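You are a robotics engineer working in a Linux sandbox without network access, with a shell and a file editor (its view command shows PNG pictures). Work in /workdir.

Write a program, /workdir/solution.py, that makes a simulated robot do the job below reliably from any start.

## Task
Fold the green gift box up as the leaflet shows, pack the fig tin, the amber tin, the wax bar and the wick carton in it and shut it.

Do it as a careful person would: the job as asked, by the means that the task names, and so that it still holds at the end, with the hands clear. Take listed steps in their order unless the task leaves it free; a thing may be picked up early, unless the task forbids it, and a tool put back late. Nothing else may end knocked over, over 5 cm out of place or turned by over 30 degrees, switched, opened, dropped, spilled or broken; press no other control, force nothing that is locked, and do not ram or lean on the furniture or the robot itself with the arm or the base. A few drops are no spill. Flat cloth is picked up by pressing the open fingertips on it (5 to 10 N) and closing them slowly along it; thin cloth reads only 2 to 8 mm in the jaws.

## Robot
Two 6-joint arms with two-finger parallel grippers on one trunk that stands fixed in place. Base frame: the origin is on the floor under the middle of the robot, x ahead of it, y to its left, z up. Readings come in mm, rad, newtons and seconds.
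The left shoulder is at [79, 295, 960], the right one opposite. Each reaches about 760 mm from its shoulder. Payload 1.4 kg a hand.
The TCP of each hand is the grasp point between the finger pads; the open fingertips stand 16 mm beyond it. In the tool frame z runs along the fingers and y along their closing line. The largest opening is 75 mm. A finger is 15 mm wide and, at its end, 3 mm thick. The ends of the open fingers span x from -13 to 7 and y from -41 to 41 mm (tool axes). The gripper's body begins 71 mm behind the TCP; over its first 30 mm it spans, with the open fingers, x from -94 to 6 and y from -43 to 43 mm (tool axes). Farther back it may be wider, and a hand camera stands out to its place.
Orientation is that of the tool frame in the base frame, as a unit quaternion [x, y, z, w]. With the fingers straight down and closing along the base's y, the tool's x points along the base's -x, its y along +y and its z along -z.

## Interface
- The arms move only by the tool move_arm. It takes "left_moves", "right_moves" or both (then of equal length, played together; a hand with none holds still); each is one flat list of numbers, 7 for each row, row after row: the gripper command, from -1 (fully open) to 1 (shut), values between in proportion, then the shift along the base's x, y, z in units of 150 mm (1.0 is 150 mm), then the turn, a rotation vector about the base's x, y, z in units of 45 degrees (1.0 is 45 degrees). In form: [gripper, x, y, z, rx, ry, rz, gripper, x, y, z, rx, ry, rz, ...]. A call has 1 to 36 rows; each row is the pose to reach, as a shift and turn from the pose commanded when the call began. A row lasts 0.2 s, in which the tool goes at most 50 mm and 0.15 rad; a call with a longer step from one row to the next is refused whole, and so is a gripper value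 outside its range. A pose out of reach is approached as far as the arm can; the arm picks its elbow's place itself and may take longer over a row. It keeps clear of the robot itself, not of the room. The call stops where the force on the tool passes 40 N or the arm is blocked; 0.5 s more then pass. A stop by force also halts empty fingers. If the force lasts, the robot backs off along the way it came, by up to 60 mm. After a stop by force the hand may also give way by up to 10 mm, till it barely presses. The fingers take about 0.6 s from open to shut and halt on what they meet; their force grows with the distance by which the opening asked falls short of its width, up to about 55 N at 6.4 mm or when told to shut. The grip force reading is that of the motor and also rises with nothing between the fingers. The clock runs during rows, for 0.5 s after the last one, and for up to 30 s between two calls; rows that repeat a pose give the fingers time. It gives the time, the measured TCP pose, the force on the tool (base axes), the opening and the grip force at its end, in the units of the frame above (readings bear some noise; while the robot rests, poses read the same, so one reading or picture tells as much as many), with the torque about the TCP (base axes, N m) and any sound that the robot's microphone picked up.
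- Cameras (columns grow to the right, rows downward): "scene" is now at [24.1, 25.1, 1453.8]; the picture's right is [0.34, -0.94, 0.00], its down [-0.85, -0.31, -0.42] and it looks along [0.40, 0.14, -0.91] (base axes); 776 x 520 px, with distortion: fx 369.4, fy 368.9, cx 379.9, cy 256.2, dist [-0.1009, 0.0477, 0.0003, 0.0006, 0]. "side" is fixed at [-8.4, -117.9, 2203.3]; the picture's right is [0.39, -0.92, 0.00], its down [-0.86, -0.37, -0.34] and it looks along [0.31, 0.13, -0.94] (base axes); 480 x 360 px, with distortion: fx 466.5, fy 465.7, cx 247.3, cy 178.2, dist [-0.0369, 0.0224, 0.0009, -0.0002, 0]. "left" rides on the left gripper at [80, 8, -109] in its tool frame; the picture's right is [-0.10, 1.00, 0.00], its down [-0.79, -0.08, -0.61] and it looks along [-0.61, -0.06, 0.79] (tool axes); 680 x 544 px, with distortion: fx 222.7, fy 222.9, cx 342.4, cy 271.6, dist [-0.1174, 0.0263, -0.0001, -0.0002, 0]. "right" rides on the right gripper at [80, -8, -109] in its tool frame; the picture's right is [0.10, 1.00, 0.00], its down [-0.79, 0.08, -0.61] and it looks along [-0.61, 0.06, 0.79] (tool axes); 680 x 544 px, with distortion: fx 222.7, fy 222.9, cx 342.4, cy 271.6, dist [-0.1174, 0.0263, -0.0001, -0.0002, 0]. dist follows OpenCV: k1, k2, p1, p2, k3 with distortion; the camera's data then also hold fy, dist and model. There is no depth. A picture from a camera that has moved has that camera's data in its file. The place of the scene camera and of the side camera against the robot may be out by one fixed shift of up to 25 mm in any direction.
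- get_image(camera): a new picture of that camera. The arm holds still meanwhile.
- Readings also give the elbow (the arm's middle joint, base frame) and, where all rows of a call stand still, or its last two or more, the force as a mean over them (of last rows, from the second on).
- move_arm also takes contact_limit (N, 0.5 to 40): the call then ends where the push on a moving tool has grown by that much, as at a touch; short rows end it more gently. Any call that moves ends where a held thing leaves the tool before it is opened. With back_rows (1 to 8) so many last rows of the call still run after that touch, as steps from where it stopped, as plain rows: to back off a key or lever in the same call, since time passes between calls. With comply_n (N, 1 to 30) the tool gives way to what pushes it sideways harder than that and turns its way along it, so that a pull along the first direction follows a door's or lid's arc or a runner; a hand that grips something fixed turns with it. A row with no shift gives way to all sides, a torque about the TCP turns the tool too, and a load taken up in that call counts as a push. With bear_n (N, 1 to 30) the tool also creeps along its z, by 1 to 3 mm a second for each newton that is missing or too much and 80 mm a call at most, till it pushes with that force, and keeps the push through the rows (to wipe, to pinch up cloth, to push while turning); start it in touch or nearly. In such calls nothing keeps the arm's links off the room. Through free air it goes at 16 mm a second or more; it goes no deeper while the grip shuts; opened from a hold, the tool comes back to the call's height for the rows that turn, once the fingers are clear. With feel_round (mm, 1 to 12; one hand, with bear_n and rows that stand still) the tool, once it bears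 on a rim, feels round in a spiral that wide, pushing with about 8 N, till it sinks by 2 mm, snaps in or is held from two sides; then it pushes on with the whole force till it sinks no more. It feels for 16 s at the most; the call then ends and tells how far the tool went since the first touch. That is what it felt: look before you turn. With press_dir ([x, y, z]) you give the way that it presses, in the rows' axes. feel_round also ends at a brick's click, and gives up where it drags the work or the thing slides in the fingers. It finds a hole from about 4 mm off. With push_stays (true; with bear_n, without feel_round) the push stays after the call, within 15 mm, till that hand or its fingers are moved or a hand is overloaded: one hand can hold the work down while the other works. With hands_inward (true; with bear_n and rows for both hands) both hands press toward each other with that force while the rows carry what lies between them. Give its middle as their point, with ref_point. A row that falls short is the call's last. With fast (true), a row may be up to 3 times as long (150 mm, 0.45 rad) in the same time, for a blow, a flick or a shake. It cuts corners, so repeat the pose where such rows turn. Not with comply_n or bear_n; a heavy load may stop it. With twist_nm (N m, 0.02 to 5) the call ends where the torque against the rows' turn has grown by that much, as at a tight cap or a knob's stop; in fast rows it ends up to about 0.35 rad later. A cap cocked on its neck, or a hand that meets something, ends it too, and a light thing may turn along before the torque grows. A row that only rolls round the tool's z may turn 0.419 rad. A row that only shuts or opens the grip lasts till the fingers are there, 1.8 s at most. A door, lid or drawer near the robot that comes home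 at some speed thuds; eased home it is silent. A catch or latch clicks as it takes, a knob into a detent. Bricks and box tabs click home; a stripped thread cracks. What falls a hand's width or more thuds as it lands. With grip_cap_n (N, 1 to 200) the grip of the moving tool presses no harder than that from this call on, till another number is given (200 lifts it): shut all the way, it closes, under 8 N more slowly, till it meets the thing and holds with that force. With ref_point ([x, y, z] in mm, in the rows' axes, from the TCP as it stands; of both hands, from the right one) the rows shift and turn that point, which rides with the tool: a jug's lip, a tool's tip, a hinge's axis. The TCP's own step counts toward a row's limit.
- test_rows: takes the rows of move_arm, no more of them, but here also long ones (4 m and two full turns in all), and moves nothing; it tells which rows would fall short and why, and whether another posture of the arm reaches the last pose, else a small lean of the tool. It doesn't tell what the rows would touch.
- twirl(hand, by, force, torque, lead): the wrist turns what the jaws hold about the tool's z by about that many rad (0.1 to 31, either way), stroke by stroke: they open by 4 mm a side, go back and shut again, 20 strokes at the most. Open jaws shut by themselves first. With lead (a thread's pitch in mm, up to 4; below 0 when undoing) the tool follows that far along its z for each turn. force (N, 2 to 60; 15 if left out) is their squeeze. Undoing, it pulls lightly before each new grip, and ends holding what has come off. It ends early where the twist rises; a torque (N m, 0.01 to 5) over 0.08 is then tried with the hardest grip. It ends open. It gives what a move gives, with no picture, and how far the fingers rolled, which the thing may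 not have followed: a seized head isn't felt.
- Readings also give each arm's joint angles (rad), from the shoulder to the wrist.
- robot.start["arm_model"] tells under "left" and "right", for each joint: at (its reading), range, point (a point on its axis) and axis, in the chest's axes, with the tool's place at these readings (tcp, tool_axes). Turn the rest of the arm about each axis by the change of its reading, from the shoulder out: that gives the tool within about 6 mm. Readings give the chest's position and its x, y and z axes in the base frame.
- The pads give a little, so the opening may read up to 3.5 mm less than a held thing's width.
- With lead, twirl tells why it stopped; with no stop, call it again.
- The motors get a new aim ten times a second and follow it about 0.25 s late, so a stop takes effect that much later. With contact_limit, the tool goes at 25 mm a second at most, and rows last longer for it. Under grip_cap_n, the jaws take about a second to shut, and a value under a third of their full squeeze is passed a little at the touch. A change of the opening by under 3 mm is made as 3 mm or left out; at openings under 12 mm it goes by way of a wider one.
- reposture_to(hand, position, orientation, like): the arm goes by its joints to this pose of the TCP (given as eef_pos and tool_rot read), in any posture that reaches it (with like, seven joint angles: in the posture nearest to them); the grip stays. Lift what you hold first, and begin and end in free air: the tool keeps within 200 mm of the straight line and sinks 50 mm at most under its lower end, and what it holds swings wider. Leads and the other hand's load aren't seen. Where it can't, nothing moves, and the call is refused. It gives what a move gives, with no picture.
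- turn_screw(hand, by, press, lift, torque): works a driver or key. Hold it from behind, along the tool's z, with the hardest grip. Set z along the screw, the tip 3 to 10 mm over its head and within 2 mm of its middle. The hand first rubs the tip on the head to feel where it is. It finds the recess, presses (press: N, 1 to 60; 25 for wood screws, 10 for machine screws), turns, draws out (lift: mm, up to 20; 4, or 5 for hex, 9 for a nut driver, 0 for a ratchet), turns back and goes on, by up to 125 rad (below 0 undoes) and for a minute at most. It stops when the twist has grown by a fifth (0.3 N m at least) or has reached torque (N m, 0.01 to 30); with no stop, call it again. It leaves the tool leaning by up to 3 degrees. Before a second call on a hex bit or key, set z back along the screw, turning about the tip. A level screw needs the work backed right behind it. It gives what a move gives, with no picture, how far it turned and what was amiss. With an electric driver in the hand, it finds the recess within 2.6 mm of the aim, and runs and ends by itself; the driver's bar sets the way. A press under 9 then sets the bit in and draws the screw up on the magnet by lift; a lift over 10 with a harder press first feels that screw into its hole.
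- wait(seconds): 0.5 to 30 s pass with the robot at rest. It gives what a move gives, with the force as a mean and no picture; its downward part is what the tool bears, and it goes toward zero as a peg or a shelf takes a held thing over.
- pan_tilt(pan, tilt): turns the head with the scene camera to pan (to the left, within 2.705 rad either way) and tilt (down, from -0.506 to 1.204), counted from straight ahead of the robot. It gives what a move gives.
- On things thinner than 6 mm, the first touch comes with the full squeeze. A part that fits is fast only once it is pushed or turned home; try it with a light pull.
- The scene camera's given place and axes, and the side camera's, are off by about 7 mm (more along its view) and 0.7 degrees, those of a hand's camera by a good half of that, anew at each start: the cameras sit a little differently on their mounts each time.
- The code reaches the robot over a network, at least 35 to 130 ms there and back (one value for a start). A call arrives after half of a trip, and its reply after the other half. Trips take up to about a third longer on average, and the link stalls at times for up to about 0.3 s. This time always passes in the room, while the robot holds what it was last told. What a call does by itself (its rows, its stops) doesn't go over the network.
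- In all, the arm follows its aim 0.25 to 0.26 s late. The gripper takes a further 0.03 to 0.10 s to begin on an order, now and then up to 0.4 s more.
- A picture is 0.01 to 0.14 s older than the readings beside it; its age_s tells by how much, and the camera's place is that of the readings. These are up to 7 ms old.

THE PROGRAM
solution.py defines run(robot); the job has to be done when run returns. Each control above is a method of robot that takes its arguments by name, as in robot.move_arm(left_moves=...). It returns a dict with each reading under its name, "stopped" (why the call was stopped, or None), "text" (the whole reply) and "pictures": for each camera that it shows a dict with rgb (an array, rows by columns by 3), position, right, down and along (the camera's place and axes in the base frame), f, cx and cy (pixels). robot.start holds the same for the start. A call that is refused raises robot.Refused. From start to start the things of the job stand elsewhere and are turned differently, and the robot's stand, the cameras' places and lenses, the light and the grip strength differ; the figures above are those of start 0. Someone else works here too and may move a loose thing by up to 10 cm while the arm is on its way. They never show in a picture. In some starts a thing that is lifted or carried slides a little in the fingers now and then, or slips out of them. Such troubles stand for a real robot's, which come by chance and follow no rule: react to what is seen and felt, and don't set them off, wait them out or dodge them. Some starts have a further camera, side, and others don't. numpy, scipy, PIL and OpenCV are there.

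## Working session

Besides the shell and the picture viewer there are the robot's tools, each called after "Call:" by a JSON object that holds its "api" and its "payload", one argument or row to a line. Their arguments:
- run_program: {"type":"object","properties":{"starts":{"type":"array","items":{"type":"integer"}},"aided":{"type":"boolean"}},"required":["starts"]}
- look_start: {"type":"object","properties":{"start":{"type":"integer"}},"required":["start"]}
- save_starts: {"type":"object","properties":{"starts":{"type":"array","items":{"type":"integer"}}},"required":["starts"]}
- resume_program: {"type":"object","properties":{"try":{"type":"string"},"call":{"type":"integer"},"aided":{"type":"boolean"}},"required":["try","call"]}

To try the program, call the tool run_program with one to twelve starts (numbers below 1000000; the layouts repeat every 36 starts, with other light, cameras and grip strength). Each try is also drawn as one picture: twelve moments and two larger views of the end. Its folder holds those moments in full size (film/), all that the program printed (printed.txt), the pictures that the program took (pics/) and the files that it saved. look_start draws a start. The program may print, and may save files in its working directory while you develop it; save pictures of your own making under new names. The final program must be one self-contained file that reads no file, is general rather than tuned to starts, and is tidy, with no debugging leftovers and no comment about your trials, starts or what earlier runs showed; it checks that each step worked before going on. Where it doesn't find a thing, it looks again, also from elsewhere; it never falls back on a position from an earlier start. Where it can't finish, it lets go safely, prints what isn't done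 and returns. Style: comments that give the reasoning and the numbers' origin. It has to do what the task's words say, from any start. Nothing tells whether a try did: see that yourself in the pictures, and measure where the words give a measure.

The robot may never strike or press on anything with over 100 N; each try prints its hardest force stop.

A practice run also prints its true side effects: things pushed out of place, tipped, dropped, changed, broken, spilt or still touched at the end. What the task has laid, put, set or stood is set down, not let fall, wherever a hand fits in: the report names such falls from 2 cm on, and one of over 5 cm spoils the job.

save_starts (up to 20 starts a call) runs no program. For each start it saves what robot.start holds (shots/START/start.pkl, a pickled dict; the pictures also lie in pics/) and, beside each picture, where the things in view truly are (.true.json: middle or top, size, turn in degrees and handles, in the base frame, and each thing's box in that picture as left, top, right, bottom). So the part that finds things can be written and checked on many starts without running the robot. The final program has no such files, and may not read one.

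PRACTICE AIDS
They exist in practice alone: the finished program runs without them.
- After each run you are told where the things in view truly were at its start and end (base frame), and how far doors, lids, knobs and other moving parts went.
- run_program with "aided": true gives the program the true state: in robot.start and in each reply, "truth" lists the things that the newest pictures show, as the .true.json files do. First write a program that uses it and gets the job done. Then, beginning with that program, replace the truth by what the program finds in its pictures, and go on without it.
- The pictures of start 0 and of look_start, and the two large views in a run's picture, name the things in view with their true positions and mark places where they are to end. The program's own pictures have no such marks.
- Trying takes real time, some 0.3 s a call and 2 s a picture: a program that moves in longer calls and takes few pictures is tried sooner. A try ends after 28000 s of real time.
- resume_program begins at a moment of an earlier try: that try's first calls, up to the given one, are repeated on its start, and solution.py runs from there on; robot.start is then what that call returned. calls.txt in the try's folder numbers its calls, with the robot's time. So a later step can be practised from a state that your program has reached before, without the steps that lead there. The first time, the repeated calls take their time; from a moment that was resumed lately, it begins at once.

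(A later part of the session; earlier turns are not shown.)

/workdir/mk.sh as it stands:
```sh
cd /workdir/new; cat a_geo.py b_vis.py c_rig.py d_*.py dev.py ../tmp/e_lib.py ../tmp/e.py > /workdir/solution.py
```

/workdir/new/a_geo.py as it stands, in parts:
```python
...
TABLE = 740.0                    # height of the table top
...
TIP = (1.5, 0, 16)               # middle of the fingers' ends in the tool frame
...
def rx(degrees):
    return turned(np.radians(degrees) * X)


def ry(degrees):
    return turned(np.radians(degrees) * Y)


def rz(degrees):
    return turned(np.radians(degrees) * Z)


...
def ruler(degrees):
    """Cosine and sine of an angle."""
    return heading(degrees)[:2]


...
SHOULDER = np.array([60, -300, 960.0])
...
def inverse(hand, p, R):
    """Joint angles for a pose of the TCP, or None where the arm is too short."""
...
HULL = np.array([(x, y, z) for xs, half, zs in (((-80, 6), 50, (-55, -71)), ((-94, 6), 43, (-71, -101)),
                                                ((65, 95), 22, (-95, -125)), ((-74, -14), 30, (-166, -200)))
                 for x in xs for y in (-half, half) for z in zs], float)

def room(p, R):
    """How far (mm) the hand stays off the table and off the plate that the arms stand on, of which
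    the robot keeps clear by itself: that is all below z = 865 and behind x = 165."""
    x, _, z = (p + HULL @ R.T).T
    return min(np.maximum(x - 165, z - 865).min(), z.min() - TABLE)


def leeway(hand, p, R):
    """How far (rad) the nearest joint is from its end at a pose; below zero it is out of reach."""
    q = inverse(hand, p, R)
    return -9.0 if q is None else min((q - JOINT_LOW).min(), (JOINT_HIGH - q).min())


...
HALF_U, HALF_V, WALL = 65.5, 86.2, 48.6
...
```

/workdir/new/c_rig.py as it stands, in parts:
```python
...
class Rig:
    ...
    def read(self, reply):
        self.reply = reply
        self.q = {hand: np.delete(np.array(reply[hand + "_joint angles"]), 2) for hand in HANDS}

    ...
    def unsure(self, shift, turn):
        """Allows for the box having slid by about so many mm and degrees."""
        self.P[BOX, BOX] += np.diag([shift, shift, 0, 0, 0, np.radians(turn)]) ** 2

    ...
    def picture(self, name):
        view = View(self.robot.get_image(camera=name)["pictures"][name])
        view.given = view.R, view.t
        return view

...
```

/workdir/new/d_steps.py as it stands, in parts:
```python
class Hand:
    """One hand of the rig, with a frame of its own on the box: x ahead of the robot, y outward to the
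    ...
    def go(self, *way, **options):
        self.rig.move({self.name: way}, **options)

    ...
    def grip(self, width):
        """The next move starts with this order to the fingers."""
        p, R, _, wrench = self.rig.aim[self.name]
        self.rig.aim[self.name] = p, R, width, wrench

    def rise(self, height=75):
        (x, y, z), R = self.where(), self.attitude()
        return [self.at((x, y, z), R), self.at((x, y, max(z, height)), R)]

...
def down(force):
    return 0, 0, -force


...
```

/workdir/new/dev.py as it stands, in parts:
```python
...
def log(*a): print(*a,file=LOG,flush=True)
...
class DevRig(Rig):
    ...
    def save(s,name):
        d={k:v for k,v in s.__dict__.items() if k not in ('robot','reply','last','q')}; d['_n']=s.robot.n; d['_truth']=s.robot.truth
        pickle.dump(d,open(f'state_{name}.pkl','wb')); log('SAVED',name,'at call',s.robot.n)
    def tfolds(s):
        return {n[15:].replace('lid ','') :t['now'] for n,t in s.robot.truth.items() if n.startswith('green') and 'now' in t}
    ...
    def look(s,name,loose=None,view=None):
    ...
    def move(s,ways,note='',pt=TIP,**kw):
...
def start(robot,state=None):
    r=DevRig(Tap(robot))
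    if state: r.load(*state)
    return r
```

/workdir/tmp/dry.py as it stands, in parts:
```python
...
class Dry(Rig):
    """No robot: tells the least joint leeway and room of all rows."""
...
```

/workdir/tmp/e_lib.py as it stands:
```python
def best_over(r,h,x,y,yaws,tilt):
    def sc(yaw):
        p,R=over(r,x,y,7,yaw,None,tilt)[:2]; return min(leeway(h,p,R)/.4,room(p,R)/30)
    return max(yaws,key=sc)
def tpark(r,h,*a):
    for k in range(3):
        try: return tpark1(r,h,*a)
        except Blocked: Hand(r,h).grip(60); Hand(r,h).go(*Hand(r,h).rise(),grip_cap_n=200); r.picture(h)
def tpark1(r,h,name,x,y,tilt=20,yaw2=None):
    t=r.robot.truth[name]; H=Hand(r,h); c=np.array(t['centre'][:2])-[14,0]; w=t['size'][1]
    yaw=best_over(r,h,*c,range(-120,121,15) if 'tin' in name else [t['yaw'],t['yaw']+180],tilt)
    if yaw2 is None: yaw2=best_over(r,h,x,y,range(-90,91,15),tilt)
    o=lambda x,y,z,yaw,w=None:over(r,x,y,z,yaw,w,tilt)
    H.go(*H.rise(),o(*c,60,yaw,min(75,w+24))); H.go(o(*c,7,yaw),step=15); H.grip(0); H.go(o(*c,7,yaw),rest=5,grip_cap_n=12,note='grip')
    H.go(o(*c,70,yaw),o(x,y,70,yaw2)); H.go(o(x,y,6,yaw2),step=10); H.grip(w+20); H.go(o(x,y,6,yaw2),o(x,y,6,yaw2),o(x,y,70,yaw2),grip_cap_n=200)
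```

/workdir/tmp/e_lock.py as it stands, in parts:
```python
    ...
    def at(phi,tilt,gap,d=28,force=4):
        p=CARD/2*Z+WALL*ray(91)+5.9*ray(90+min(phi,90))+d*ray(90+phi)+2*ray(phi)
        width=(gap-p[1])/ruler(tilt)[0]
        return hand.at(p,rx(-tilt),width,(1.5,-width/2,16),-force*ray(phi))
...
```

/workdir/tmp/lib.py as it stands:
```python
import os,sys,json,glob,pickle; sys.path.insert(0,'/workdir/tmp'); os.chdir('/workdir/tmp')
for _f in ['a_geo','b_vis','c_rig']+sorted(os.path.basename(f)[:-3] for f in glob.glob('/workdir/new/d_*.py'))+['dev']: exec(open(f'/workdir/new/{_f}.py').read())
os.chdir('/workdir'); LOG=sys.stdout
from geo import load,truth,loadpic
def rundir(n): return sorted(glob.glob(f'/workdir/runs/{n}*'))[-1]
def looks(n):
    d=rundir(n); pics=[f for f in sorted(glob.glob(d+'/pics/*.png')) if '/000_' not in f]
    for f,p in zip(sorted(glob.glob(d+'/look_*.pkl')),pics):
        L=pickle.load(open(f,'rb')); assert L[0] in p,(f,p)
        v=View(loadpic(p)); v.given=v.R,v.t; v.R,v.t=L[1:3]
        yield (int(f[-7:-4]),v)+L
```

View /workdir/tmp/a.png

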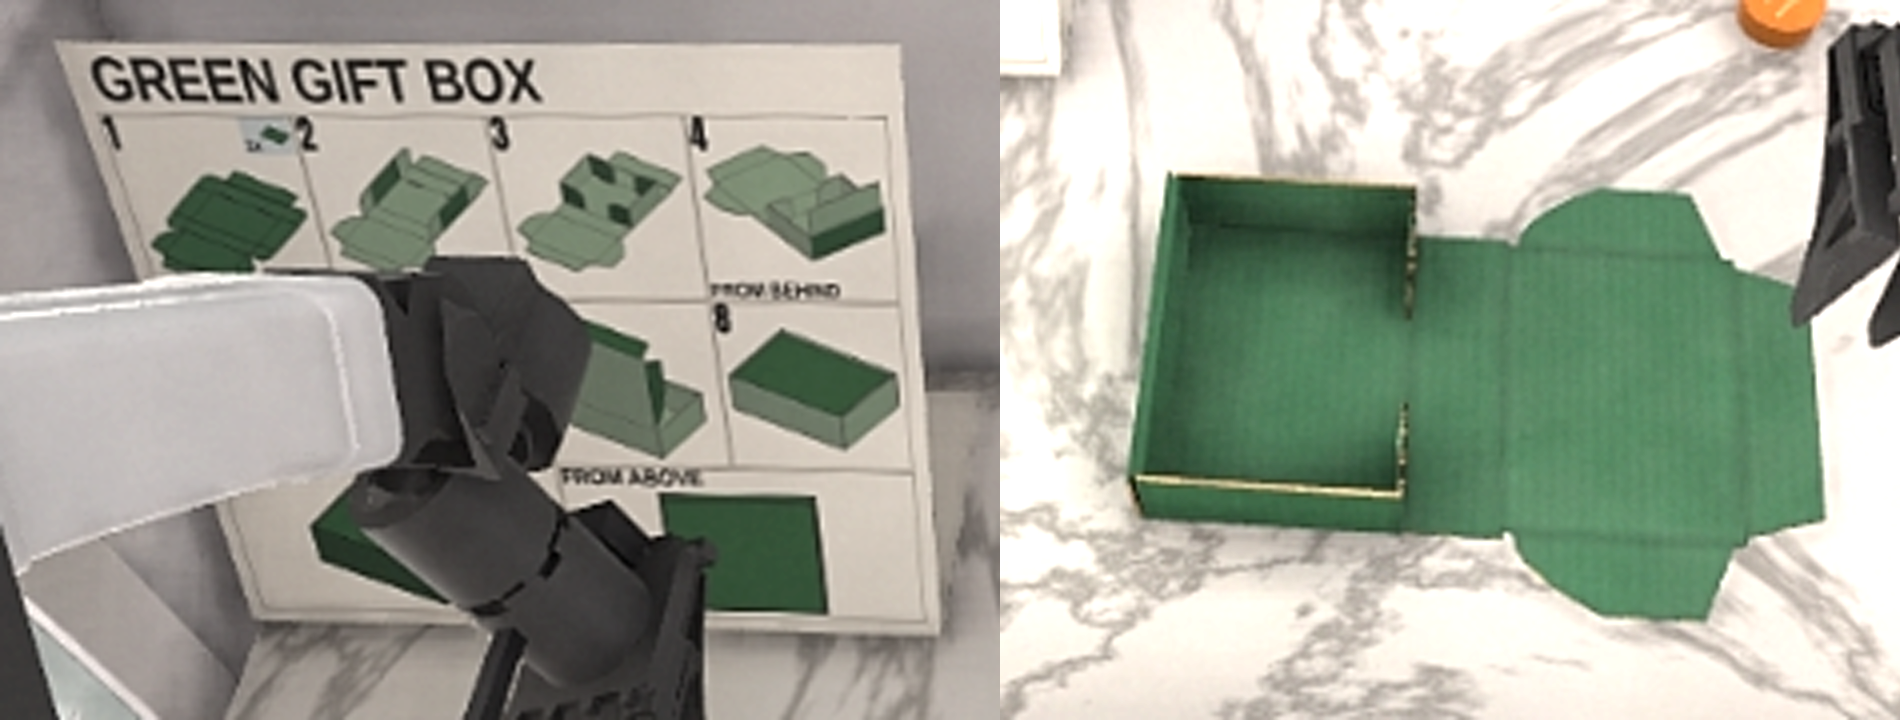

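```bash
cd /workdir; cat > tmp/t3.py <<'E'
exec(open("/workdir/tmp/dry.py").read())
def wing(H,end,e,s,b,a,flip=0,nod=0,width=None,roll=None,off=0):
    R=rx(e)@ry(-end*(s if roll is None else roll))@rx(-90)@rz(flip)@ry(nod)
    p=rx(e)@(np.array([end*82.1,a,0])+ry(-end*s)@(end*b,0,0)+off*Z)
    return H.at(p,R,width)
for pose in ((385,30,-90),(420,30,-90),(400,70,-90)):
  print(pose)
  r=Dry(*pose); H=Hand(r,'right',90,(0,HALF_U))
  for end in (1,-1):
    for flip in (0,180):
      for nod in (0,20):
        out=[]
        for e in (35,50,70,88):
            ms=[]
            for s in (0,30,60,90,110,130):
                p,R=wing(H,end,e,s,28,135,flip,nod)[:2]; ms.append(min(leeway('right',p,R),room(p,R)/50))
            out.append(' '.join('%2d'%max(-9,min(9,m*10)) for m in ms))
        print('end %2d flip %3d nod %2d |'%(end,flip,nod),' | '.join(out))
E
python3 tmp/t3.py
```

```text
(385, 30, -90)
end  1 flip   0 nod  0 |  5  5  5  5  3  0 |  5  5  6  7  5  1 |  2  2  3  4  5  3 | -9 -9 -9 -9  0  2
end  1 flip   0 nod 20 | -9 -9  2  7  5  2 | -9 -9  0  5  6  3 | -9 -9 -9  0  4  5 | -9 -9 -9 -9 -9  2
end  1 flip 180 nod  0 | -9 -5  0  5  5  5 | -8 -7 -1  3  6  7 | -6 -9 -3  1  4  5 | -5 -9 -5  0  2  1
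end  1 flip 180 nod 20 | -5 -9 -4  2  2  0 | -5 -9 -3  3  5  3 | -5 -9 -4  1  5  3 | -4 -9 -5  0  3  0
end -1 flip   0 nod  0 |  3  5  5  5  1 -1 |  6  6  6  2 -1 -4 |  8  8  4  0 -4 -7 |  5  5  2 -2 -6 -9
end -1 flip   0 nod 20 |  5  4  3  2  0 -6 |  6  6  5  3 -2 -7 |  4  6  6  0 -4 -8 |  2  4  4 -1 -5 -9
end -1 flip 180 nod  0 | -9 -3  2  5  5  5 | -6  0  5  7  8  8 | -3  2  8  7  7  7 | -1  4  4  4  4  3
end -1 flip 180 nod 20 | -3  0  3  7  8  6 | -2  3  6  8  6  5 |  0  5  7  4  3  2 |  0  5  2  0 -1 -2
(420, 30, -90)
end  1 flip   0 nod  0 |  4  4  5  5  3  0 |  3  3  4  6  4  1 | -9 -9 -9  2  4  3 | -9 -9 -9 -9 -9  0
end  1 flip   0 nod 20 | -9 -9  0  6  5  2 | -9 -9 -9  4  6  3 | -9 -9 -9 -9  2  4 | -9 -9 -9 -9 -9  0
end  1 flip 180 nod  0 | -9 -5  0  5  5  5 | -8 -7 -1  3  6  6 | -7 -9 -3  1  4  4 | -5 -9 -5  0  0 -9
end  1 flip 180 nod 20 | -5 -9 -4  2  1 -9 | -5 -9 -3  4  4  1 | -5 -9 -4  2  4  1 | -4 -9 -5  0  1 -9
end -1 flip   0 nod  0 |  5  5  5  5  1 -1 |  8  8  7  2  0 -4 |  7  8  5  0 -3 -7 |  4  4  3 -2 -5 -9
end -1 flip   0 nod 20 |  4  4  3  2  0 -6 |  5  6  5  3 -1 -6 |  3  5  7  0 -3 -8 |  1  3  4 -1 -5 -9
end -1 flip 180 nod  0 | -9 -3  2  5  5  5 | -7  0  4  8  8  8 | -4  1  7  7  7  6 | -1  3  4  3  3  3
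end -1 flip 180 nod 20 | -4  1  4  8  7  6 | -3  2  7  7  6  4 | -1  4  6  4  2  1 |  0  5  2  0 -9 -9
(400, 70, -90)
end  1 flip   0 nod  0 |  5  5  5  6  4  1 |  5  5  6  7  6  2 | -9 -9 -9  3  4  4 | -9 -9 -9 -9 -9 -9
end  1 flip   0 nod 20 | -9 -9  2  7  6  3 | -9 -9 -9  4  7  4 | -9 -9 -9 -9  2  5 | -9 -9 -9 -9 -9 -9
end  1 flip 180 nod  0 | -8 -7 -1  3  5  5 | -7 -8 -3  2  5  8 | -6 -9 -4  0  4  4 | -4 -9 -6  0 -9 -9
end  1 flip 180 nod 20 | -4 -8 -6  2  2  1 | -4 -9 -5  2  5  3 | -4 -9 -5  0  5  2 | -3 -9 -6  0  2 -9
end -1 flip   0 nod  0 |  5  5  5  2  0 -4 |  7  7  6  0 -2 -6 |  8  8  3 -1 -5 -8 |  4  4  2 -3 -6 -9
end -1 flip   0 nod 20 |  5  4  2  1 -5 -9 |  6  6  5  0 -4 -9 |  4  6  5 -1 -5 -9 |  1  3  3 -2 -6 -9
end -1 flip 180 nod  0 | -6  0  4  6  6  6 | -4  1  6  8  9  9 | -2  3  8  7  7  7 |  0  4  4  3  2  2
end -1 flip 180 nod 20 | -1  1  4  8  9  7 | -1  4  7  8  6  5 |  0  5  6  3  2  1 |  0  5  1 -9 -9 -9
```

```bash
cd /workdir; cat > tmp/e_lid.py <<'E'
def ray(a): return rx(a)@Y
def clamp(rig):
    hand=Hand(rig,'left',90,(0,HALF_U)); R=rx(0)
    hand.go(*hand.rise(),hand.at((0,-3,80),R,40)); hand.look()
    hand.go(hand.at((0,-3,22),R),step=15); hand.grip(0); hand.go(hand.at((0,-3,22),R),rest=3)
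    return hand
def back(rig,holder):
    hand=Hand(rig,'right',90,(0,HALF_U)); R=rx(-42); face=(1.5,-4.5,6); length=211.8
    def arc(angle, radius, point, normal=0, radial=0, R=R):
        return hand.at(radius*ray(angle), R, 0, point, rx(angle) @ (0, -radial, normal))
    def pitch(a,push=0): return holder.at(rx(-a)@(0,-3,22),rx(-a),push=down(push))
    hand.go(*hand.rise(), hand.at((0, length + 20, 75), R, 0), hand.at((0, length + 15, 12), R))
    hand.look()
    holder.go(pitch(8),rest=3); rig.picture('right')
    hand.go(hand.at((0, length-12, 5), R), step=8)
    rig.move({'left':[pitch(0),pitch(0,6)],'right':[arc(8,200,face),arc(12,200,face)]},step=8)
    hand.go(*(arc(a,r,face) for a,r in ((20,195),(30,185),(40,175))),step=15)
    hand.go(*(arc(a,r,(1.5,-3,16),1) for a,r in ((50,150),(60,130),(70,115),(80,105),(88,100),(93,100))),step=15,rest=3)
    hand.go(*(arc(a,r,TIP) for a,r in ((80,105),(70,115),(60,130),(45,150),(40,200),(38,240))),step=20)
def wing(rig,end):
    hand=Hand(rig,'right',90,(0,HALF_U)); name=('right','left')[end>0]+' wing'
    def place(p): 
        bw=rig.folds['back wall']; e=bw+rig.folds['lid']
        return WALL*ray(bw)+rx(e)@(np.array(p)+(end*82.1,0,0)),rx(e)
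    def pinch(s,roll,a,width=None):
        p,L=place(ry(-end*s)@(end*20,a,0))
        return hand.at(p,L@ry(-end*roll)@rx(-90)@rz(90-90*end),width)
    def wrap_(b,h,a,behind=3,width=None):
        p,L=place((end*(b+(4.5 if end>0 else 14)),a,(h-behind)/2))
        return hand.at(p,L@rz(20*(end<0))@rx(-90),h+behind if width is None else width)
    loose={'back wall':6,'lid':3,name:3}
    hand.go(pinch(0,45,200,50)); hand.look(loose)
    hand.go(pinch(10,45,135,50)); hand.look({'back wall':2,'lid':2})
    hand.go(pinch(10,45,90),step=15); hand.grip(0); hand.go(pinch(45,45,90),rest=3)
    hand.go(*(pinch(s,s,90) for s in (65,85,105,120)),rest=3); rig.picture('right')
    hand.go(*(pinch(s,s,90) for s in (100,80,65))); hand.grip(35); hand.go(pinch(65,65,90),pinch(65,65,90),pinch(65,65,175))
    hand.go(wrap_(30,26,175,12),wrap_(30,26,135,12)); hand.look({'back wall':3,'lid':3,name:8})
    hand.go(wrap_(30,26,86,12),step=15)
    hand.go(*(wrap_(28*ruler(s)[0],28*ruler(s)[1]+1,86) for s in (65,80,95,110,125)),step=8); rig.picture('right')
    hand.go(*(wrap_(28*ruler(s)[0],28*ruler(s)[1]+1,86) for s in (140,155)),step=8)
    hand.grip(0); hand.go(wrap_(-26,3,86,2,0),rest=4); rig.picture('right')
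    hand.go(*(wrap_(28*ruler(s)[0],28*ruler(s)[1]+6,86,8) for s in (155,125,95)),wrap_(15,34,86,10),wrap_(15,34,200,10),step=15)
E
cp tmp/e_lid.py tmp/e.py; cat >> tmp/e.py <<'E'
def run(robot):
    r=start(robot,('050','front')); r.cheat=False; r.quiet=False; r.folds.update(r.tfolds())
    h=clamp(r); back(r,h); r.folds['back wall']=50; r.look('right',{'back wall':6,'lid':3}); r.save('back')
    wing(r,1); r.save('wing1'); wing(r,-1); r.save('wings'); r.picture('scene'); log(r.tfolds())
E
./D; sh mk.sh
```

```text
move 24 leeway -0.20 24r6 room 94
move 25 leeway -0.04 25r6 room 75
dry: moves 36 leeway -0.20 room 19
```

```bash
cd /workdir; sed -i 's/pinch(0,45,200,50)/pinch(0,r0,200,50)/; s/pinch(10,45,135,50)/pinch(10,r0,135,50)/; s/pinch(10,45,90),step=15); hand.grip(0); hand.go(pinch(45,45,90)/pinch(10,r0,90),step=15); hand.grip(0); hand.go(pinch(r0,r0,90)/; s/    loose={/    r0=30 if end>0 else 60\n    loose={/' tmp/e.py tmp/e_lid.py; ./D; sh mk.sh
```

```text
move 24 leeway 0.10 24r6 room 100
dry: moves 36 leeway 0.10 room 19
```

Call:
{"api": "resume_program", "payload": {
  "try": "050_start13",
  "call": 214,
  "aided": true
}}

```text
start 13: the program crashed; ended at 514 s after 44 calls; force stops 0; side effects: gift front is still touched; gift inner is still touched; picture: runs/051_start13/film.png
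truly, at the start (base frame, mm): green gift box middle [398.0, -27.0, 741.0], turned -88.0 degrees; fig tin middle [269.0, -210.0, 749.0], turned -6.0 degrees; green gift box inside top [400.0, -27.0, 742.0], turned -88.0 degrees; amber tin middle [400.0, -235.0, 749.0], turned 120.0 degrees; wax bar middle [327.0, 194.0, 749.0], turned -88.0 degrees; wick carton middle [246.0, 240.0, 749.0], turned -96.0 degrees; green gift box right side middle [403.0, -138.0, 741.0], turned to -0.0 degrees (shut 90.0, open 0.0); green gift box right front ear middle [311.0, -141.0, 741.0], turned to -0.0 degrees (shut 90.0, open 0.0); green gift box left side middle [394.0, 83.0, 741.0], turned to -0.0 degrees (shut 90.0, open 0.0); green gift box left front ear middle [302.0, 80.0, 741.0], turned to -0.0 degrees (shut 90.0, open 0.0); green gift box right back ear middle [492.0, -134.0, 741.0], turned to 0.0 degrees (shut 90.0, open 0.0); green gift box front wall middle [308.0, -31.0, 741.0], turned to -0.0 degrees (shut 90.0, open 0.0); green gift box left back ear middle [483.0, 87.0, 741.0], turned to 0.0 degrees (shut 90.0, open 0.0); green gift box wall top middle [281.0, -32.0, 741.0], turned to -0.0 degrees (shut 90.0, open 0.0); green gift box inner wall middle [254.0, -33.0, 741.0], turned to -0.0 degrees (shut 90.0, open 0.0); green gift box back wall middle [488.0, -24.0, 741.0], turned to -0.0 degrees (shut 90.0, open 0.0)
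truly, at the end (base frame, mm): green gift box middle [395.0, 30.0, 741.0], turned 179.0 degrees; fig tin middle [578.0, -306.0, 749.0], turned -156.0 degrees; green gift box inside top [395.0, 29.0, 742.0], turned 179.0 degrees; amber tin middle [639.0, -252.0, 749.0], turned 136.0 degrees; wax bar middle [344.0, 374.0, 749.0], turned 90.0 degrees; wick carton middle [284.0, 451.0, 749.0], turned -106.0 degrees; green gift box inner wall middle [395.0, 90.0, 766.0], turned to 90.2 degrees (shut 90.0, open 0.0); green gift box front wall middle [396.0, 96.0, 766.0], turned to 90.3 degrees (shut 90.0, open 0.0); green gift box wall top middle [395.0, 92.0, 790.0], turned to 90.4 degrees (shut 90.0, open 0.0); green gift box right side middle [309.0, 31.0, 766.0], turned to 91.5 degrees (shut 90.0, open 0.0); green gift box left side middle [481.0, 29.0, 766.0], turned to 89.3 degrees (shut 90.0, open 0.0); green gift box right back ear middle [335.0, -31.0, 765.0], turned to 90.5 degrees (shut 90.0, open 0.0); green gift box left back ear middle [454.0, -33.0, 766.0], turned to 90.3 degrees (shut 90.0, open 0.0); green gift box right lid wing middle [292.0, -125.0, 789.0], turned to 0.5 degrees (shut 90.0, open 0.0); green gift box lid flap middle [392.0, -179.0, 847.0], turned to 0.1 degrees (shut 90.0, open 0.0); green gift box back wall middle [393.0, -60.0, 741.0], turned to -0.0 degrees (shut 90.0, open 0.0)
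truly, parts that move: green gift box right side turns from 90 (shut) to 0 (open) degrees: -0 at the start, -0 to 91.8 on the way, 91.5 at the end; green gift box right front ear turns from 90 (shut) to 0 (open) degrees: -0 at the start, -0 to 94 on the way, 89.8 at the end; green gift box left side turns from 90 (shut) to 0 (open) degrees: -0 at the start, -0 to 89.3 on the way, 89.3 at the end; green gift box left front ear turns from 90 (shut) to 0 (open) degrees: -0 at the start, -0 to 115.7 on the way, 89.8 at the end; green gift box right back ear turns from 90 (shut) to 0 (open) degrees: 0 at the start, 0 to 90.6 on the way, 90.5 at the end; green gift box front wall turns from 90 (shut) to 0 (open) degrees: -0 at the start, -0 to 90.6 on the way, 90.3 at the end; green gift box left back ear turns from 90 (shut) to 0 (open) degrees: 0 at the start, 0 to 90.4 on the way, 90.3 at the end; green gift box wall top turns from 90 (shut) to 0 (open) degrees: -0 at the start, -0 to 99.8 on the way, 90.4 at the end
Traceback (most recent call last):
  File "solution.py", line 969, in run
    wing(r,1); r.save('wing1'); wing(r,-1); r.save('wings'); r.picture('scene'); log(r.tfolds())
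                                ~~~~^^^^^^
  File "solution.py", line 960, in wing
    hand.go(wrap_(30,26,175,12),wrap_(30,26,135,12)); hand.look({'back wall':3,'lid':3,name:8})
    ~~~~~~~^^^^^^^^^^^^^^^^^^^^^^^^^^^^^^^^^^^^^^^^^
  File "solution.py", line 688, in go
    self.rig.move({self.name: way}, **options)
    ~~~~~~~~~~~~~^^^^^^^^^^^^^^^^^^^^^^^^^^^^^
  File "solution.py", line 897, in move
    try: Rig.move(s,ways,**kw)
         ~~~~~~~~^^^^^^^^^^^^^
  File "solution.py", line 655, in move
    raise Blocked(stop)
<run_path>.Blocked: the right arm falls short
```

```bash
cd /workdir; ./L 0 220
```

```text
215  l [-62 0 80] is [-61 -3 80] F [-3 -4 1] w39.7 g0  
   look 216 left  196/257 moved [-0.2 0.5 0.6] box [378 27] -90.9 off [-13.6 2.9 -1.1] 0.1 
217  l [-63 0 22] is [-61 -1 20] F [1 0 1] w39.7 g0  
218  l [-63 0 22] is [-61 -2 20] F [0 1 1] w7.2 g58  
219  r [292 -0 12] is [292 1 10] F [0 -0 2] w0.0 g44  
   look 220 right  187/326 moved [-3.9 4.3 0.7] box [377 25] -91.0 off [-13.8 1.7 -1.1] -0.0 
221  l [-66 -0 22] is [-66 -0 20] F [2 2 -1] w7.2 g58  BOX[392 25 750 -92 8]
223  r [265 -0 5] is [265 -5 2] F [2 3 -2] w0.0 g43  
224  l [-62 0 22] is [-66 -0 19] F [-3 -2 7] w7.0 g58  l=6 BOX[395 30 741 -91 0]
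224  r [258 -0 31] is [259 -5 26] F [2 1 -3] w0.0 g44  
225  r [196 -0 102] is [200 -2 97] F [2 3 -1] w0.0 g44  f=4 l=32
226  r [62 -0 98] is [62 -3 95] F [3 -3 1] w0.0 g43  bw=11 f=0 l=107
227  r [255 -0 148] is [256 -3 143] F [-1 0 -1] w0.0 g44  bw=-0 l=50
   look 228 right  105/393 moved [0.4 -1.5 -0.6] box [377 25] -91.1 off [-17.7 -5.0 -0.8] -0.1 bw=51~5(-0) l=0~3(50)
SAVED back at call 228
229  r [223 102 192] is [221 100 191] F [0 -3 -1] w50.0 g0  
   look 230 right  96/290 moved [0.4 -1.1 0.5] box [377 25] -91.1 off [-17.7 -4.8 -0.6] -0.1 bw=49~2(-0) l=-1~2(50) lw=1~3(1)
231  r [184 102 141] is [181 99 136] F [0 1 2] w50.0 g0  
   look 232 right FAILED 6/173 moved [0.0 0.0 0.0] box [377 25] -91.1 off [-17.7 -4.8 -0.6] -0.1 bw=51~2(-0) l=-1~2(50)
233  r [154 102 107] is [152 100 106] F [1 1 0] w50.0 g0  
234  r [149 99 111] is [147 99 107] F [0 3 -1] w0.0 g45  
235  r [144 72 116] is [144 70 112] F [-1 4 -0] w0.0 g45  
237  r [143 91 116] is [146 88 114] F [1 -7 -0] w0.0 g45  
238  r [199 91 180] is [199 90 173] F [0 -5 -3] w35.0 g0  
239  r [181 117 143] is [181 116 138] F [-0 -4 -0] w38.0 g0  
   look 240 right  86/209 moved [0.5 -0.5 -0.5] box [377 25] -91.0 off [-17.5 -4.7 -0.6] -0.0 bw=51~2(-0) l=-1~2(50) lw=1~8(1)
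241  r [145 117 109] is [144 115 107] F [1 1 1] w38.0 g0  
242  r [142 71 111] is [142 68 106] F [1 5 -1] w26.0 g0  
244  r [146 61 108] is [147 59 102] F [-0 5 -1] w16.1 g0  
245  r [150 61 105] is [151 58 99] F [-0 2 -0] w0.0 g43  
247  r [212 102 201] is [213 101 199] F [-1 -3 -1] w45.0 g0  
SAVED wing1 at call 247
248  r [222 -102 193] is [222 -104 193] F [-0 3 0] w50.9 g0  
   look 249 right  93/367 moved [-0.5 -0.7 0.7] box [378 26] -91.0 off [-17.2 -4.4 -0.5] -0.0 bw=48~2(-0) l=-2~3(50) rw=0~3(0)
250  r [189 -102 136] is [189 -101 133] F [1 -0 2] w50.9 g0  
   look 251 right FAILED 0/189 moved [0.0 0.0 0.0] box [378 26] -91.0 off [-17.2 -4.4 -0.5] -0.0 bw=49~2(-0) l=-2~2(50)
252  r [158 -102 104] is [159 -103 99] F [1 0 2] w50.9 g0  l=48
253  r [148 -92 113] is [149 -94 109] F [1 -2 -1] w0.0 g44  
254  r [148 -72 113] is [150 -75 109] F [-0 -3 -0] w0.0 g45  
256  r [147 -91 114] is [149 -92 113] F [-1 1 2] w0.0 g44  
257  r [206 -91 175] is [208 -91 174] F [-1 2 -2] w35.0 g0  
258  r [186 -126 139] is [214 -125 166] F [1 2 1] w38.0 g0 ["right SHORT: row 17 (row 17: the arm would meet the robot's body; short by 2.0 mm and 0.14 rad)"] 
```

```bash
cd /workdir; python3 - <<'E'
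s=open('tmp/e_lid.py').read()
a=s.index("    hand.go(hand.at((0, length-12, 5), R)"); b=s.index("def wing(")
s=s[:a]+'''    hand.go(hand.at((0, length-14, 5), R), step=8)
    holder.go(pitch(0),pitch(0,6))
    hand.go(*(arc(a,r,face) for a,r in ((8,210),(16,211),(24,212),(32,212),(40,212),(48,212))),step=15)
    hand.go(*(arc(a,r,(1.5,-3,16),1) for a,r in ((56,202),(64,202),(72,202),(80,202),(88,202),(93,202))),step=15,rest=3)
    hand.go(*(arc(a,r,TIP) for a,r in ((80,202),(70,202),(60,202),(45,205),(42,245))),step=20)
'''+s[b:]
open('tmp/e_lid.py','w').write(s)
E
cat > tmp/t3.py <<'E'
exec(open("/workdir/tmp/dry.py").read())
exec(open("/workdir/tmp/e_lid.py").read())
r=Dry(378,26,-91); H=Hand(r,'right',90,(0,HALF_U))
for a in (135,175):
    p,R=H.at(WALL*ray(49)+rx(47)@(-82.1-44,a,7),rx(47)@rz(20)@rx(-90))[:2]
    P=p+HULL@R.T; d=np.hypot(P[:,0]-60,P[:,1]+300); k=d.argsort()[:4]; print(p,inverse('right',p,R).round(2)*57.3); print(np.c_[P[k],d[k],HULL[k]])
E
python3 tmp/t3.py; cat tmp/guard.py | head -30
```

```text
[244 -167 892] [6 -25 157 17 53 25]
[[111 -238 939 80 95 -22 -125]
 [139 -246 946 96 65 -22 -125]
 [122 -219 918 102 95 -22 -95]
 [112 -206 969 107 95 22 -125]]
[244 -194 921] [-3 -28 150 33 49 14]
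[[111 -266 968 61 95 -22 -125]
 [121 -247 947 81 95 -22 -95]
 [139 -273 975 83 65 -22 -125]
 [111 -233 998 84 95 22 -125]]
exec(open('/workdir/tmp/lib.py').read())
from scipy.optimize import least_squares
from scipy.spatial import ConvexHull, cKDTree
o=pickle.load(open('/workdir/runs/015_start13/probe.pkl','rb'))
D=[]
for x in o:
    if x['row'] is None or x['row']<3: continue
    p,R=x['ps'][x['row']-1]; p=p-np.array([0,x['short'],0])
    D.append((x['L'],x['gl'],(p,R),x['gr']))
def surf(P,st=4):
    P=np.array(P,float); H=ConvexHull(P); out=[]
    for a,b,c in P[H.simplices]:
        n=int(max(np.linalg.norm(a-b),np.linalg.norm(a-c),np.linalg.norm(b-c))/st)+1
        for i in range(n+1):
            for j in range(n+1-i): out.append(a+(b-a)*i/n+(c-a)*j/n)
    out=np.array(out); return out[np.unique(np.round(out/(st*.7)),axis=0,return_index=True)[1]]
def box(x,y,z): return surf([(a,b,c) for a in x for b in y for c in z])
def cyl(cx,r,z): return surf([(cx+r*np.cos(a),r*np.sin(a),c) for a in np.arange(0,6.28,.4) for c in z])
FIN=surf([(6,0,16),(6,3,16),(-3,0,16),(-3,3,16),(6,9,-13),(6,17,-33),(6,0,-55),(6,28,-55),(-33,0,-25),(-55,0,-35),(-55,15,-35),(-80,0,-55),(-80,28,-55)])
FIX=dict(body=box((-94,6),(-43,43),(-101,-71)),rack=box((-80,-8),(-50,50),(-71,-55)),motor=cyl(-44,30,(-101,-200)),cam=box((70,95),(-15,15),(-125,-98)))
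def cloud(pose,g):
    w=(1-g)/2*37.5; F=FIN+[0,w,0]; parts=dict(FIX,f=np.vstack([F,F*[1,-1,1]]))
    return np.vstack(list(parts.values())),np.concatenate([[k]*len(v) for k,v in parts.items()])
if __name__=='__main__':
    import collections; c=collections.defaultdict(list)
    for L,gl,Rr,gr in D:
        A,na=cloud(L,gl); B,nb=cloud(Rr,gr)
        d,j=cKDTree(A@L[1].T+L[0]).query(B@Rr[1].T+Rr[0]); i=d.argmin()
        c[tuple(sorted((str(na[j[i]]),str(nb[i]))))].append((d[i],*A[j[i]],*B[i]))
    for k,v in c.items(): v=np.array(v); print(k,len(v),np.percentile(v[:,0],[0,10,50,90,100]))
```

```bash
cd /workdir; python3 - <<'E'
s=open('new/a_geo.py').read()
a=s.index("def room("); b=s.index("def leeway")
s=s[:a]+'''def room(p, R):
    """How far (mm) the hand stays off the table and off what the robot keeps clear of by itself: the
    plate that the arms stand on (below z = 865, behind x = 165) and 75 mm round the shoulders."""
    x, y, z = (p + HULL @ R.T).T
    shoulders = np.maximum(np.hypot(x - SHOULDER[0], np.abs(y) + SHOULDER[1]) - 75, z - 1060)
    return min(np.maximum(x - 165, z - 865).min(), shoulders.min(), z.min() - TABLE)


'''+s[b:]
open('new/a_geo.py','w').write(s)
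s=open('tmp/e_lid.py').read()
s=s.replace("pinch(65,65,175))","pinch(65,65,138))").replace("hand.go(wrap_(30,26,175,12),wrap_(30,26,135,12))","hand.go(wrap_(35,26,138,12),wrap_(30,26,135,12))")
s=s.replace("hand.go(pinch(0,r0,200,50)); hand.look(loose)","hand.go(hand.at(WALL*ray(50)+215*ray(50)+(end*30,0,0),rx(-40)@ry(-end*r0)@rz(90-90*end),50)); hand.look(loose)")
s=s.replace("wrap_(15,34,200,10),step=15)","wrap_(15,34,135,10),hand.at(262*ray(50),rx(-40)),step=15)")
open('tmp/e_lid.py','w').write(s)
E
cp tmp/e_lid.py tmp/e.py; cat >> tmp/e.py <<'E'
def run(robot):
    r=start(robot,('050','front')); r.cheat=False; r.quiet=False; r.folds.update(r.tfolds())
    h=clamp(r); r.x[30]+=27; h.go(h.at((0,-3,22),rx(0)),step=10,rest=3); r.unsure(3,2); r.look('scene')
    back(r,h); r.folds['back wall']=50; r.look('right',{'back wall':6,'lid':3}); r.save('back')
    wing(r,1); r.save('wing1'); wing(r,-1); r.save('wings'); r.picture('scene'); log(r.tfolds())
E
./D; sh mk.sh
```

```text
move 25 leeway -0.96 25r4 room 167
move 26 leeway -0.77 26r4 room 93
dry: moves 37 leeway -0.96 room 23
```

```bash
cd /workdir; sed -i 's/hand.go(hand.at(WALL\*ray(50)+215\*ray(50)+(end\*30,0,0),rx(-40)@ry(-end\*r0)@rz(90-90\*end),50))/hand.go(pinch(0,r0,190,50))/' tmp/e.py tmp/e_lid.py; ./D; sh mk.sh
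```

```text
dry: moves 37 leeway 0.11 room 23
```

Call:
{"api": "resume_program", "payload": {
  "try": "050_start13",
  "call": 214,
  "aided": true
}}

```text
start 13: the program ran to its end; ended at 528 s after 55 calls; force stops 0; side effects: gift front is still touched; gift inner is still touched; picture: runs/052_start13/film.png
truly, at the start (base frame, mm): green gift box middle [398.0, -27.0, 741.0], turned -88.0 degrees; fig tin middle [269.0, -210.0, 749.0], turned -6.0 degrees; green gift box inside top [400.0, -27.0, 742.0], turned -88.0 degrees; amber tin middle [400.0, -235.0, 749.0], turned 120.0 degrees; wax bar middle [327.0, 194.0, 749.0], turned -88.0 degrees; wick carton middle [246.0, 240.0, 749.0], turned -96.0 degrees; green gift box right side middle [403.0, -138.0, 741.0], turned to -0.0 degrees (shut 90.0, open 0.0); green gift box right front ear middle [311.0, -141.0, 741.0], turned to -0.0 degrees (shut 90.0, open 0.0); green gift box left side middle [394.0, 83.0, 741.0], turned to -0.0 degrees (shut 90.0, open 0.0); green gift box left front ear middle [302.0, 80.0, 741.0], turned to -0.0 degrees (shut 90.0, open 0.0); green gift box right back ear middle [492.0, -134.0, 741.0], turned to 0.0 degrees (shut 90.0, open 0.0); green gift box front wall middle [308.0, -31.0, 741.0], turned to -0.0 degrees (shut 90.0, open 0.0); green gift box left back ear middle [483.0, 87.0, 741.0], turned to 0.0 degrees (shut 90.0, open 0.0); green gift box wall top middle [281.0, -32.0, 741.0], turned to -0.0 degrees (shut 90.0, open 0.0); green gift box inner wall middle [254.0, -33.0, 741.0], turned to -0.0 degrees (shut 90.0, open 0.0); green gift box back wall middle [488.0, -24.0, 741.0], turned to -0.0 degrees (shut 90.0, open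 0.0)
truly, at the end (base frame, mm): green gift box middle [418.0, 28.0, 741.0], turned 179.0 degrees; fig tin middle [578.0, -306.0, 749.0], turned -156.0 degrees; green gift box inside top [417.0, 27.0, 742.0], turned 179.0 degrees; amber tin middle [639.0, -252.0, 749.0], turned 136.0 degrees; wax bar middle [344.0, 374.0, 749.0], turned 90.0 degrees; wick carton middle [284.0, 451.0, 749.0], turned -106.0 degrees; green gift box inner wall middle [419.0, 88.0, 766.0], turned to 89.9 degrees (shut 90.0, open 0.0); green gift box front wall middle [419.0, 94.0, 766.0], turned to 90.0 degrees (shut 90.0, open 0.0); green gift box wall top middle [419.0, 91.0, 790.0], turned to 90.7 degrees (shut 90.0, open 0.0); green gift box right side middle [332.0, 30.0, 766.0], turned to 91.5 degrees (shut 90.0, open 0.0); green gift box left side middle [504.0, 26.0, 766.0], turned to 89.3 degrees (shut 90.0, open 0.0); green gift box lid flap middle [412.0, -200.0, 842.0], turned to 1.3 degrees (shut 90.0, open 0.0); green gift box right back ear middle [357.0, -33.0, 765.0], turned to 90.6 degrees (shut 90.0, open 0.0); green gift box left back ear middle [476.0, -36.0, 766.0], turned to 90.3 degrees (shut 90.0, open 0.0); green gift box back wall middle [416.0, -58.0, 754.0], turned to 31.8 degrees (shut 90.0, open 0.0); green gift box lid middle [414.0, -131.0, 799.0], turned to -0.0 degrees (shut 90.0, open 0.0)
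truly, parts that move: green gift box right side turns from 90 (shut) to 0 (open) degrees: -0 at the start, -0 to 91.6 on the way, 91.5 at the end; green gift box right front ear turns from 90 (shut) to 0 (open) degrees: -0 at the start, -0 to 89.6 on the way, 89.6 at the end; green gift box left side turns from 90 (shut) to 0 (open) degrees: -0 at the start, -0 to 89.3 on the way, 89.3 at the end; green gift box left front ear turns from 90 (shut) to 0 (open) degrees: -0 at the start, -0 to 89.6 on the way, 89.6 at the end; green gift box right back ear turns from 90 (shut) to 0 (open) degrees: 0 at the start, 0 to 90.6 on the way, 90.6 at the end; green gift box front wall turns from 90 (shut) to 0 (open) degrees: -0 at the start, -0 to 90.2 on the way, 90 at the end; green gift box left back ear turns from 90 (shut) to 0 (open) degrees: 0 at the start, 0 to 90.4 on the way, 90.3 at the end; green gift box wall top turns from 90 (shut) to 0 (open) degrees: -0 at the start, -0 to 90.7 on the way, 90.7 at the end
```

```bash
cd /workdir; ./L 0 220
```

```text
215  l [-62 0 80] is [-62 -3 79] F [-4 -6 1] w39.7 g0  
   look 216 left  234/292 moved [-0.4 1.0 0.7] box [378 27] -90.9 off [-13.8 2.6 -1.0] 0.1 
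217  l [-62 -0 22] is [-61 -1 20] F [1 0 1] w39.7 g0  
218  l [-62 -0 22] is [-60 -1 20] F [-0 1 2] w7.2 g58  
219  l [-62 -0 22] is [-63 -1 20] F [-3 -5 1] w7.2 g58  BOX[419 24 742 -91 0]
   look 220 scene  340/434  box [405 27] -91.2 off [-14.3 3.2 -2.0] -0.2 
221  r [292 -0 12] is [293 -3 13] F [1 -0 2] w0.0 g43  
   look 222 right  208/325 moved [-3.3 2.5 0.7] box [404 25] -91.1 off [-15.2 0.6 -2.1] -0.1 
223  l [-66 0 22] is [-67 1 21] F [2 4 -1] w7.0 g58  BOX[418 26 750 -91 7]
225  r [263 -0 5] is [264 -1 5] F [1 1 -0] w0.0 g43  
226  l [-63 0 22] is [-66 -1 19] F [-3 -1 6] w7.0 g58  l=3 BOX[418 28 741 -91 0]
227  r [204 -0 147] is [207 -2 142] F [2 0 -2] w0.0 g43  f=3 l=14
228  r [57 0 200] is [56 -3 197] F [2 -5 -1] w0.0 g44  bw=83 l=11
229  r [248 -0 164] is [248 -3 159] F [-3 -4 -1] w0.0 g43  bw=32 f=1 l=0
   look 230 right  110/375 moved [0.1 -0.4 0.4] box [404 25] -91.2 off [-13.8 -3.1 -1.0] -0.2 bw=47~2(32) l=0~3(0)
SAVED back at call 230
231  r [228 102 175] is [227 100 173] F [-1 -6 -1] w50.0 g0  
   look 232 right  110/318 moved [1.2 0.4 0.9] box [404 25] -91.1 off [-14.1 -2.8 -0.9] -0.1 bw=47~2(32) l=-3~2(0) lw=1~3(1)
233  r [193 102 132] is [191 99 124] F [0 4 1] w50.0 g0  
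   look 234 right FAILED 8/174 moved [0.0 0.0 0.0] box [404 25] -91.1 off [-14.1 -2.8 -0.9] -0.1 bw=48~1(32) l=-2~1(0)
235  r [161 102 101] is [159 102 102] F [0 2 2] w50.0 g0  
236  r [156 99 105] is [154 98 101] F [0 5 -1] w0.0 g44  
237  r [151 72 111] is [152 71 106] F [-1 4 -1] w0.0 g45  
239  r [151 91 111] is [154 89 109] F [-0 -9 -1] w0.0 g45  
240  r [185 91 145] is [186 90 136] F [-0 -0 -2] w35.0 g0  
241  r [191 117 134] is [190 112 123] F [-1 1 -1] w38.0 g0  
   look 242 right  98/217 moved [0.6 -0.5 -0.6] box [404 25] -91.1 off [-14.0 -2.6 -0.9] -0.1 bw=48~2(32) l=-3~2(0) lw=1~8(1)
243  r [153 117 102] is [153 114 98] F [1 1 1] w38.0 g0  
244  r [151 71 105] is [150 68 99] F [1 8 -1] w26.0 g0  
246  r [155 61 101] is [155 59 95] F [1 4 -1] w16.1 g0  
247  r [158 61 98] is [159 59 92] F [-0 2 0] w0.0 g43  
249  r [234 -0 201] is [235 -1 198] F [0 4 0] w45.0 g0  
SAVED wing1 at call 249
LIMIT right -0.04
250  r [232 -102 171] is [232 -104 170] F [0 2 1] w50.9 g0  
   look 251 right  103/403 moved [-0.9 -1.2 0.8] box [405 26] -91.1 off [-13.3 -2.4 -0.9] -0.1 bw=47~2(32) l=-5~3(0) rw=0~3(0)
252  r [195 -102 130] is [194 -101 127] F [1 1 1] w50.9 g0  
   look 253 right  90/188 moved [0.3 -0.6 -0.5] box [405 26] -91.2 off [-13.3 -2.3 -1.0] -0.2 bw=47~2(32) l=-5~2(0)
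254  r [162 -102 99] is [162 -102 95] F [1 0 1] w50.9 g0  
255  r [153 -92 110] is [152 -93 106] F [1 -2 -1] w0.0 g44  
256  r [153 -72 110] is [153 -74 106] F [-0 -4 -0] w0.0 g45  
258  r [152 -91 110] is [152 -91 110] F [0 3 -1] w0.0 g44  
259  r [187 -91 143] is [188 -92 141] F [-1 -0 -2] w35.0 g0  
260  r [193 -126 133] is [191 -129 129] F [1 -3 -1] w38.0 g0  
   look 261 right  229/425 moved [1.5 1.0 0.7] box [405 27] -91.2 off [-12.7 -1.4 -1.2] -0.2 bw=47~3(32) l=-5~3(-0) rw=0~8(0)
262  r [157 -126 99] is [156 -129 97] F [0 0 2] w38.0 g0  
263  r [154 -80 102] is [156 -81 99] F [-1 -1 -1] w26.0 g0  
265  r [158 -71 98] is [158 -72 95] F [-1 -3 0] w16.1 g0  
266  r [161 -70 94] is [161 -67 93] F [-1 -1 2] w0.0 g42  
268  r [234 -0 201] is [232 -2 200] F [-2 -5 -1] w44.8 g0  
SAVED wings at call 268
{'right side': 91.5, 'right front ear': 89.6, 'left side': 89.3, 'left front ear': 89.6, 'right back ear': 90.6, 'front wall': 90.0, 'left back ear': 90.3, 'wall top': 90.7, 'inner wall': 89.9, 'back wall': 31.8, 'left w
```

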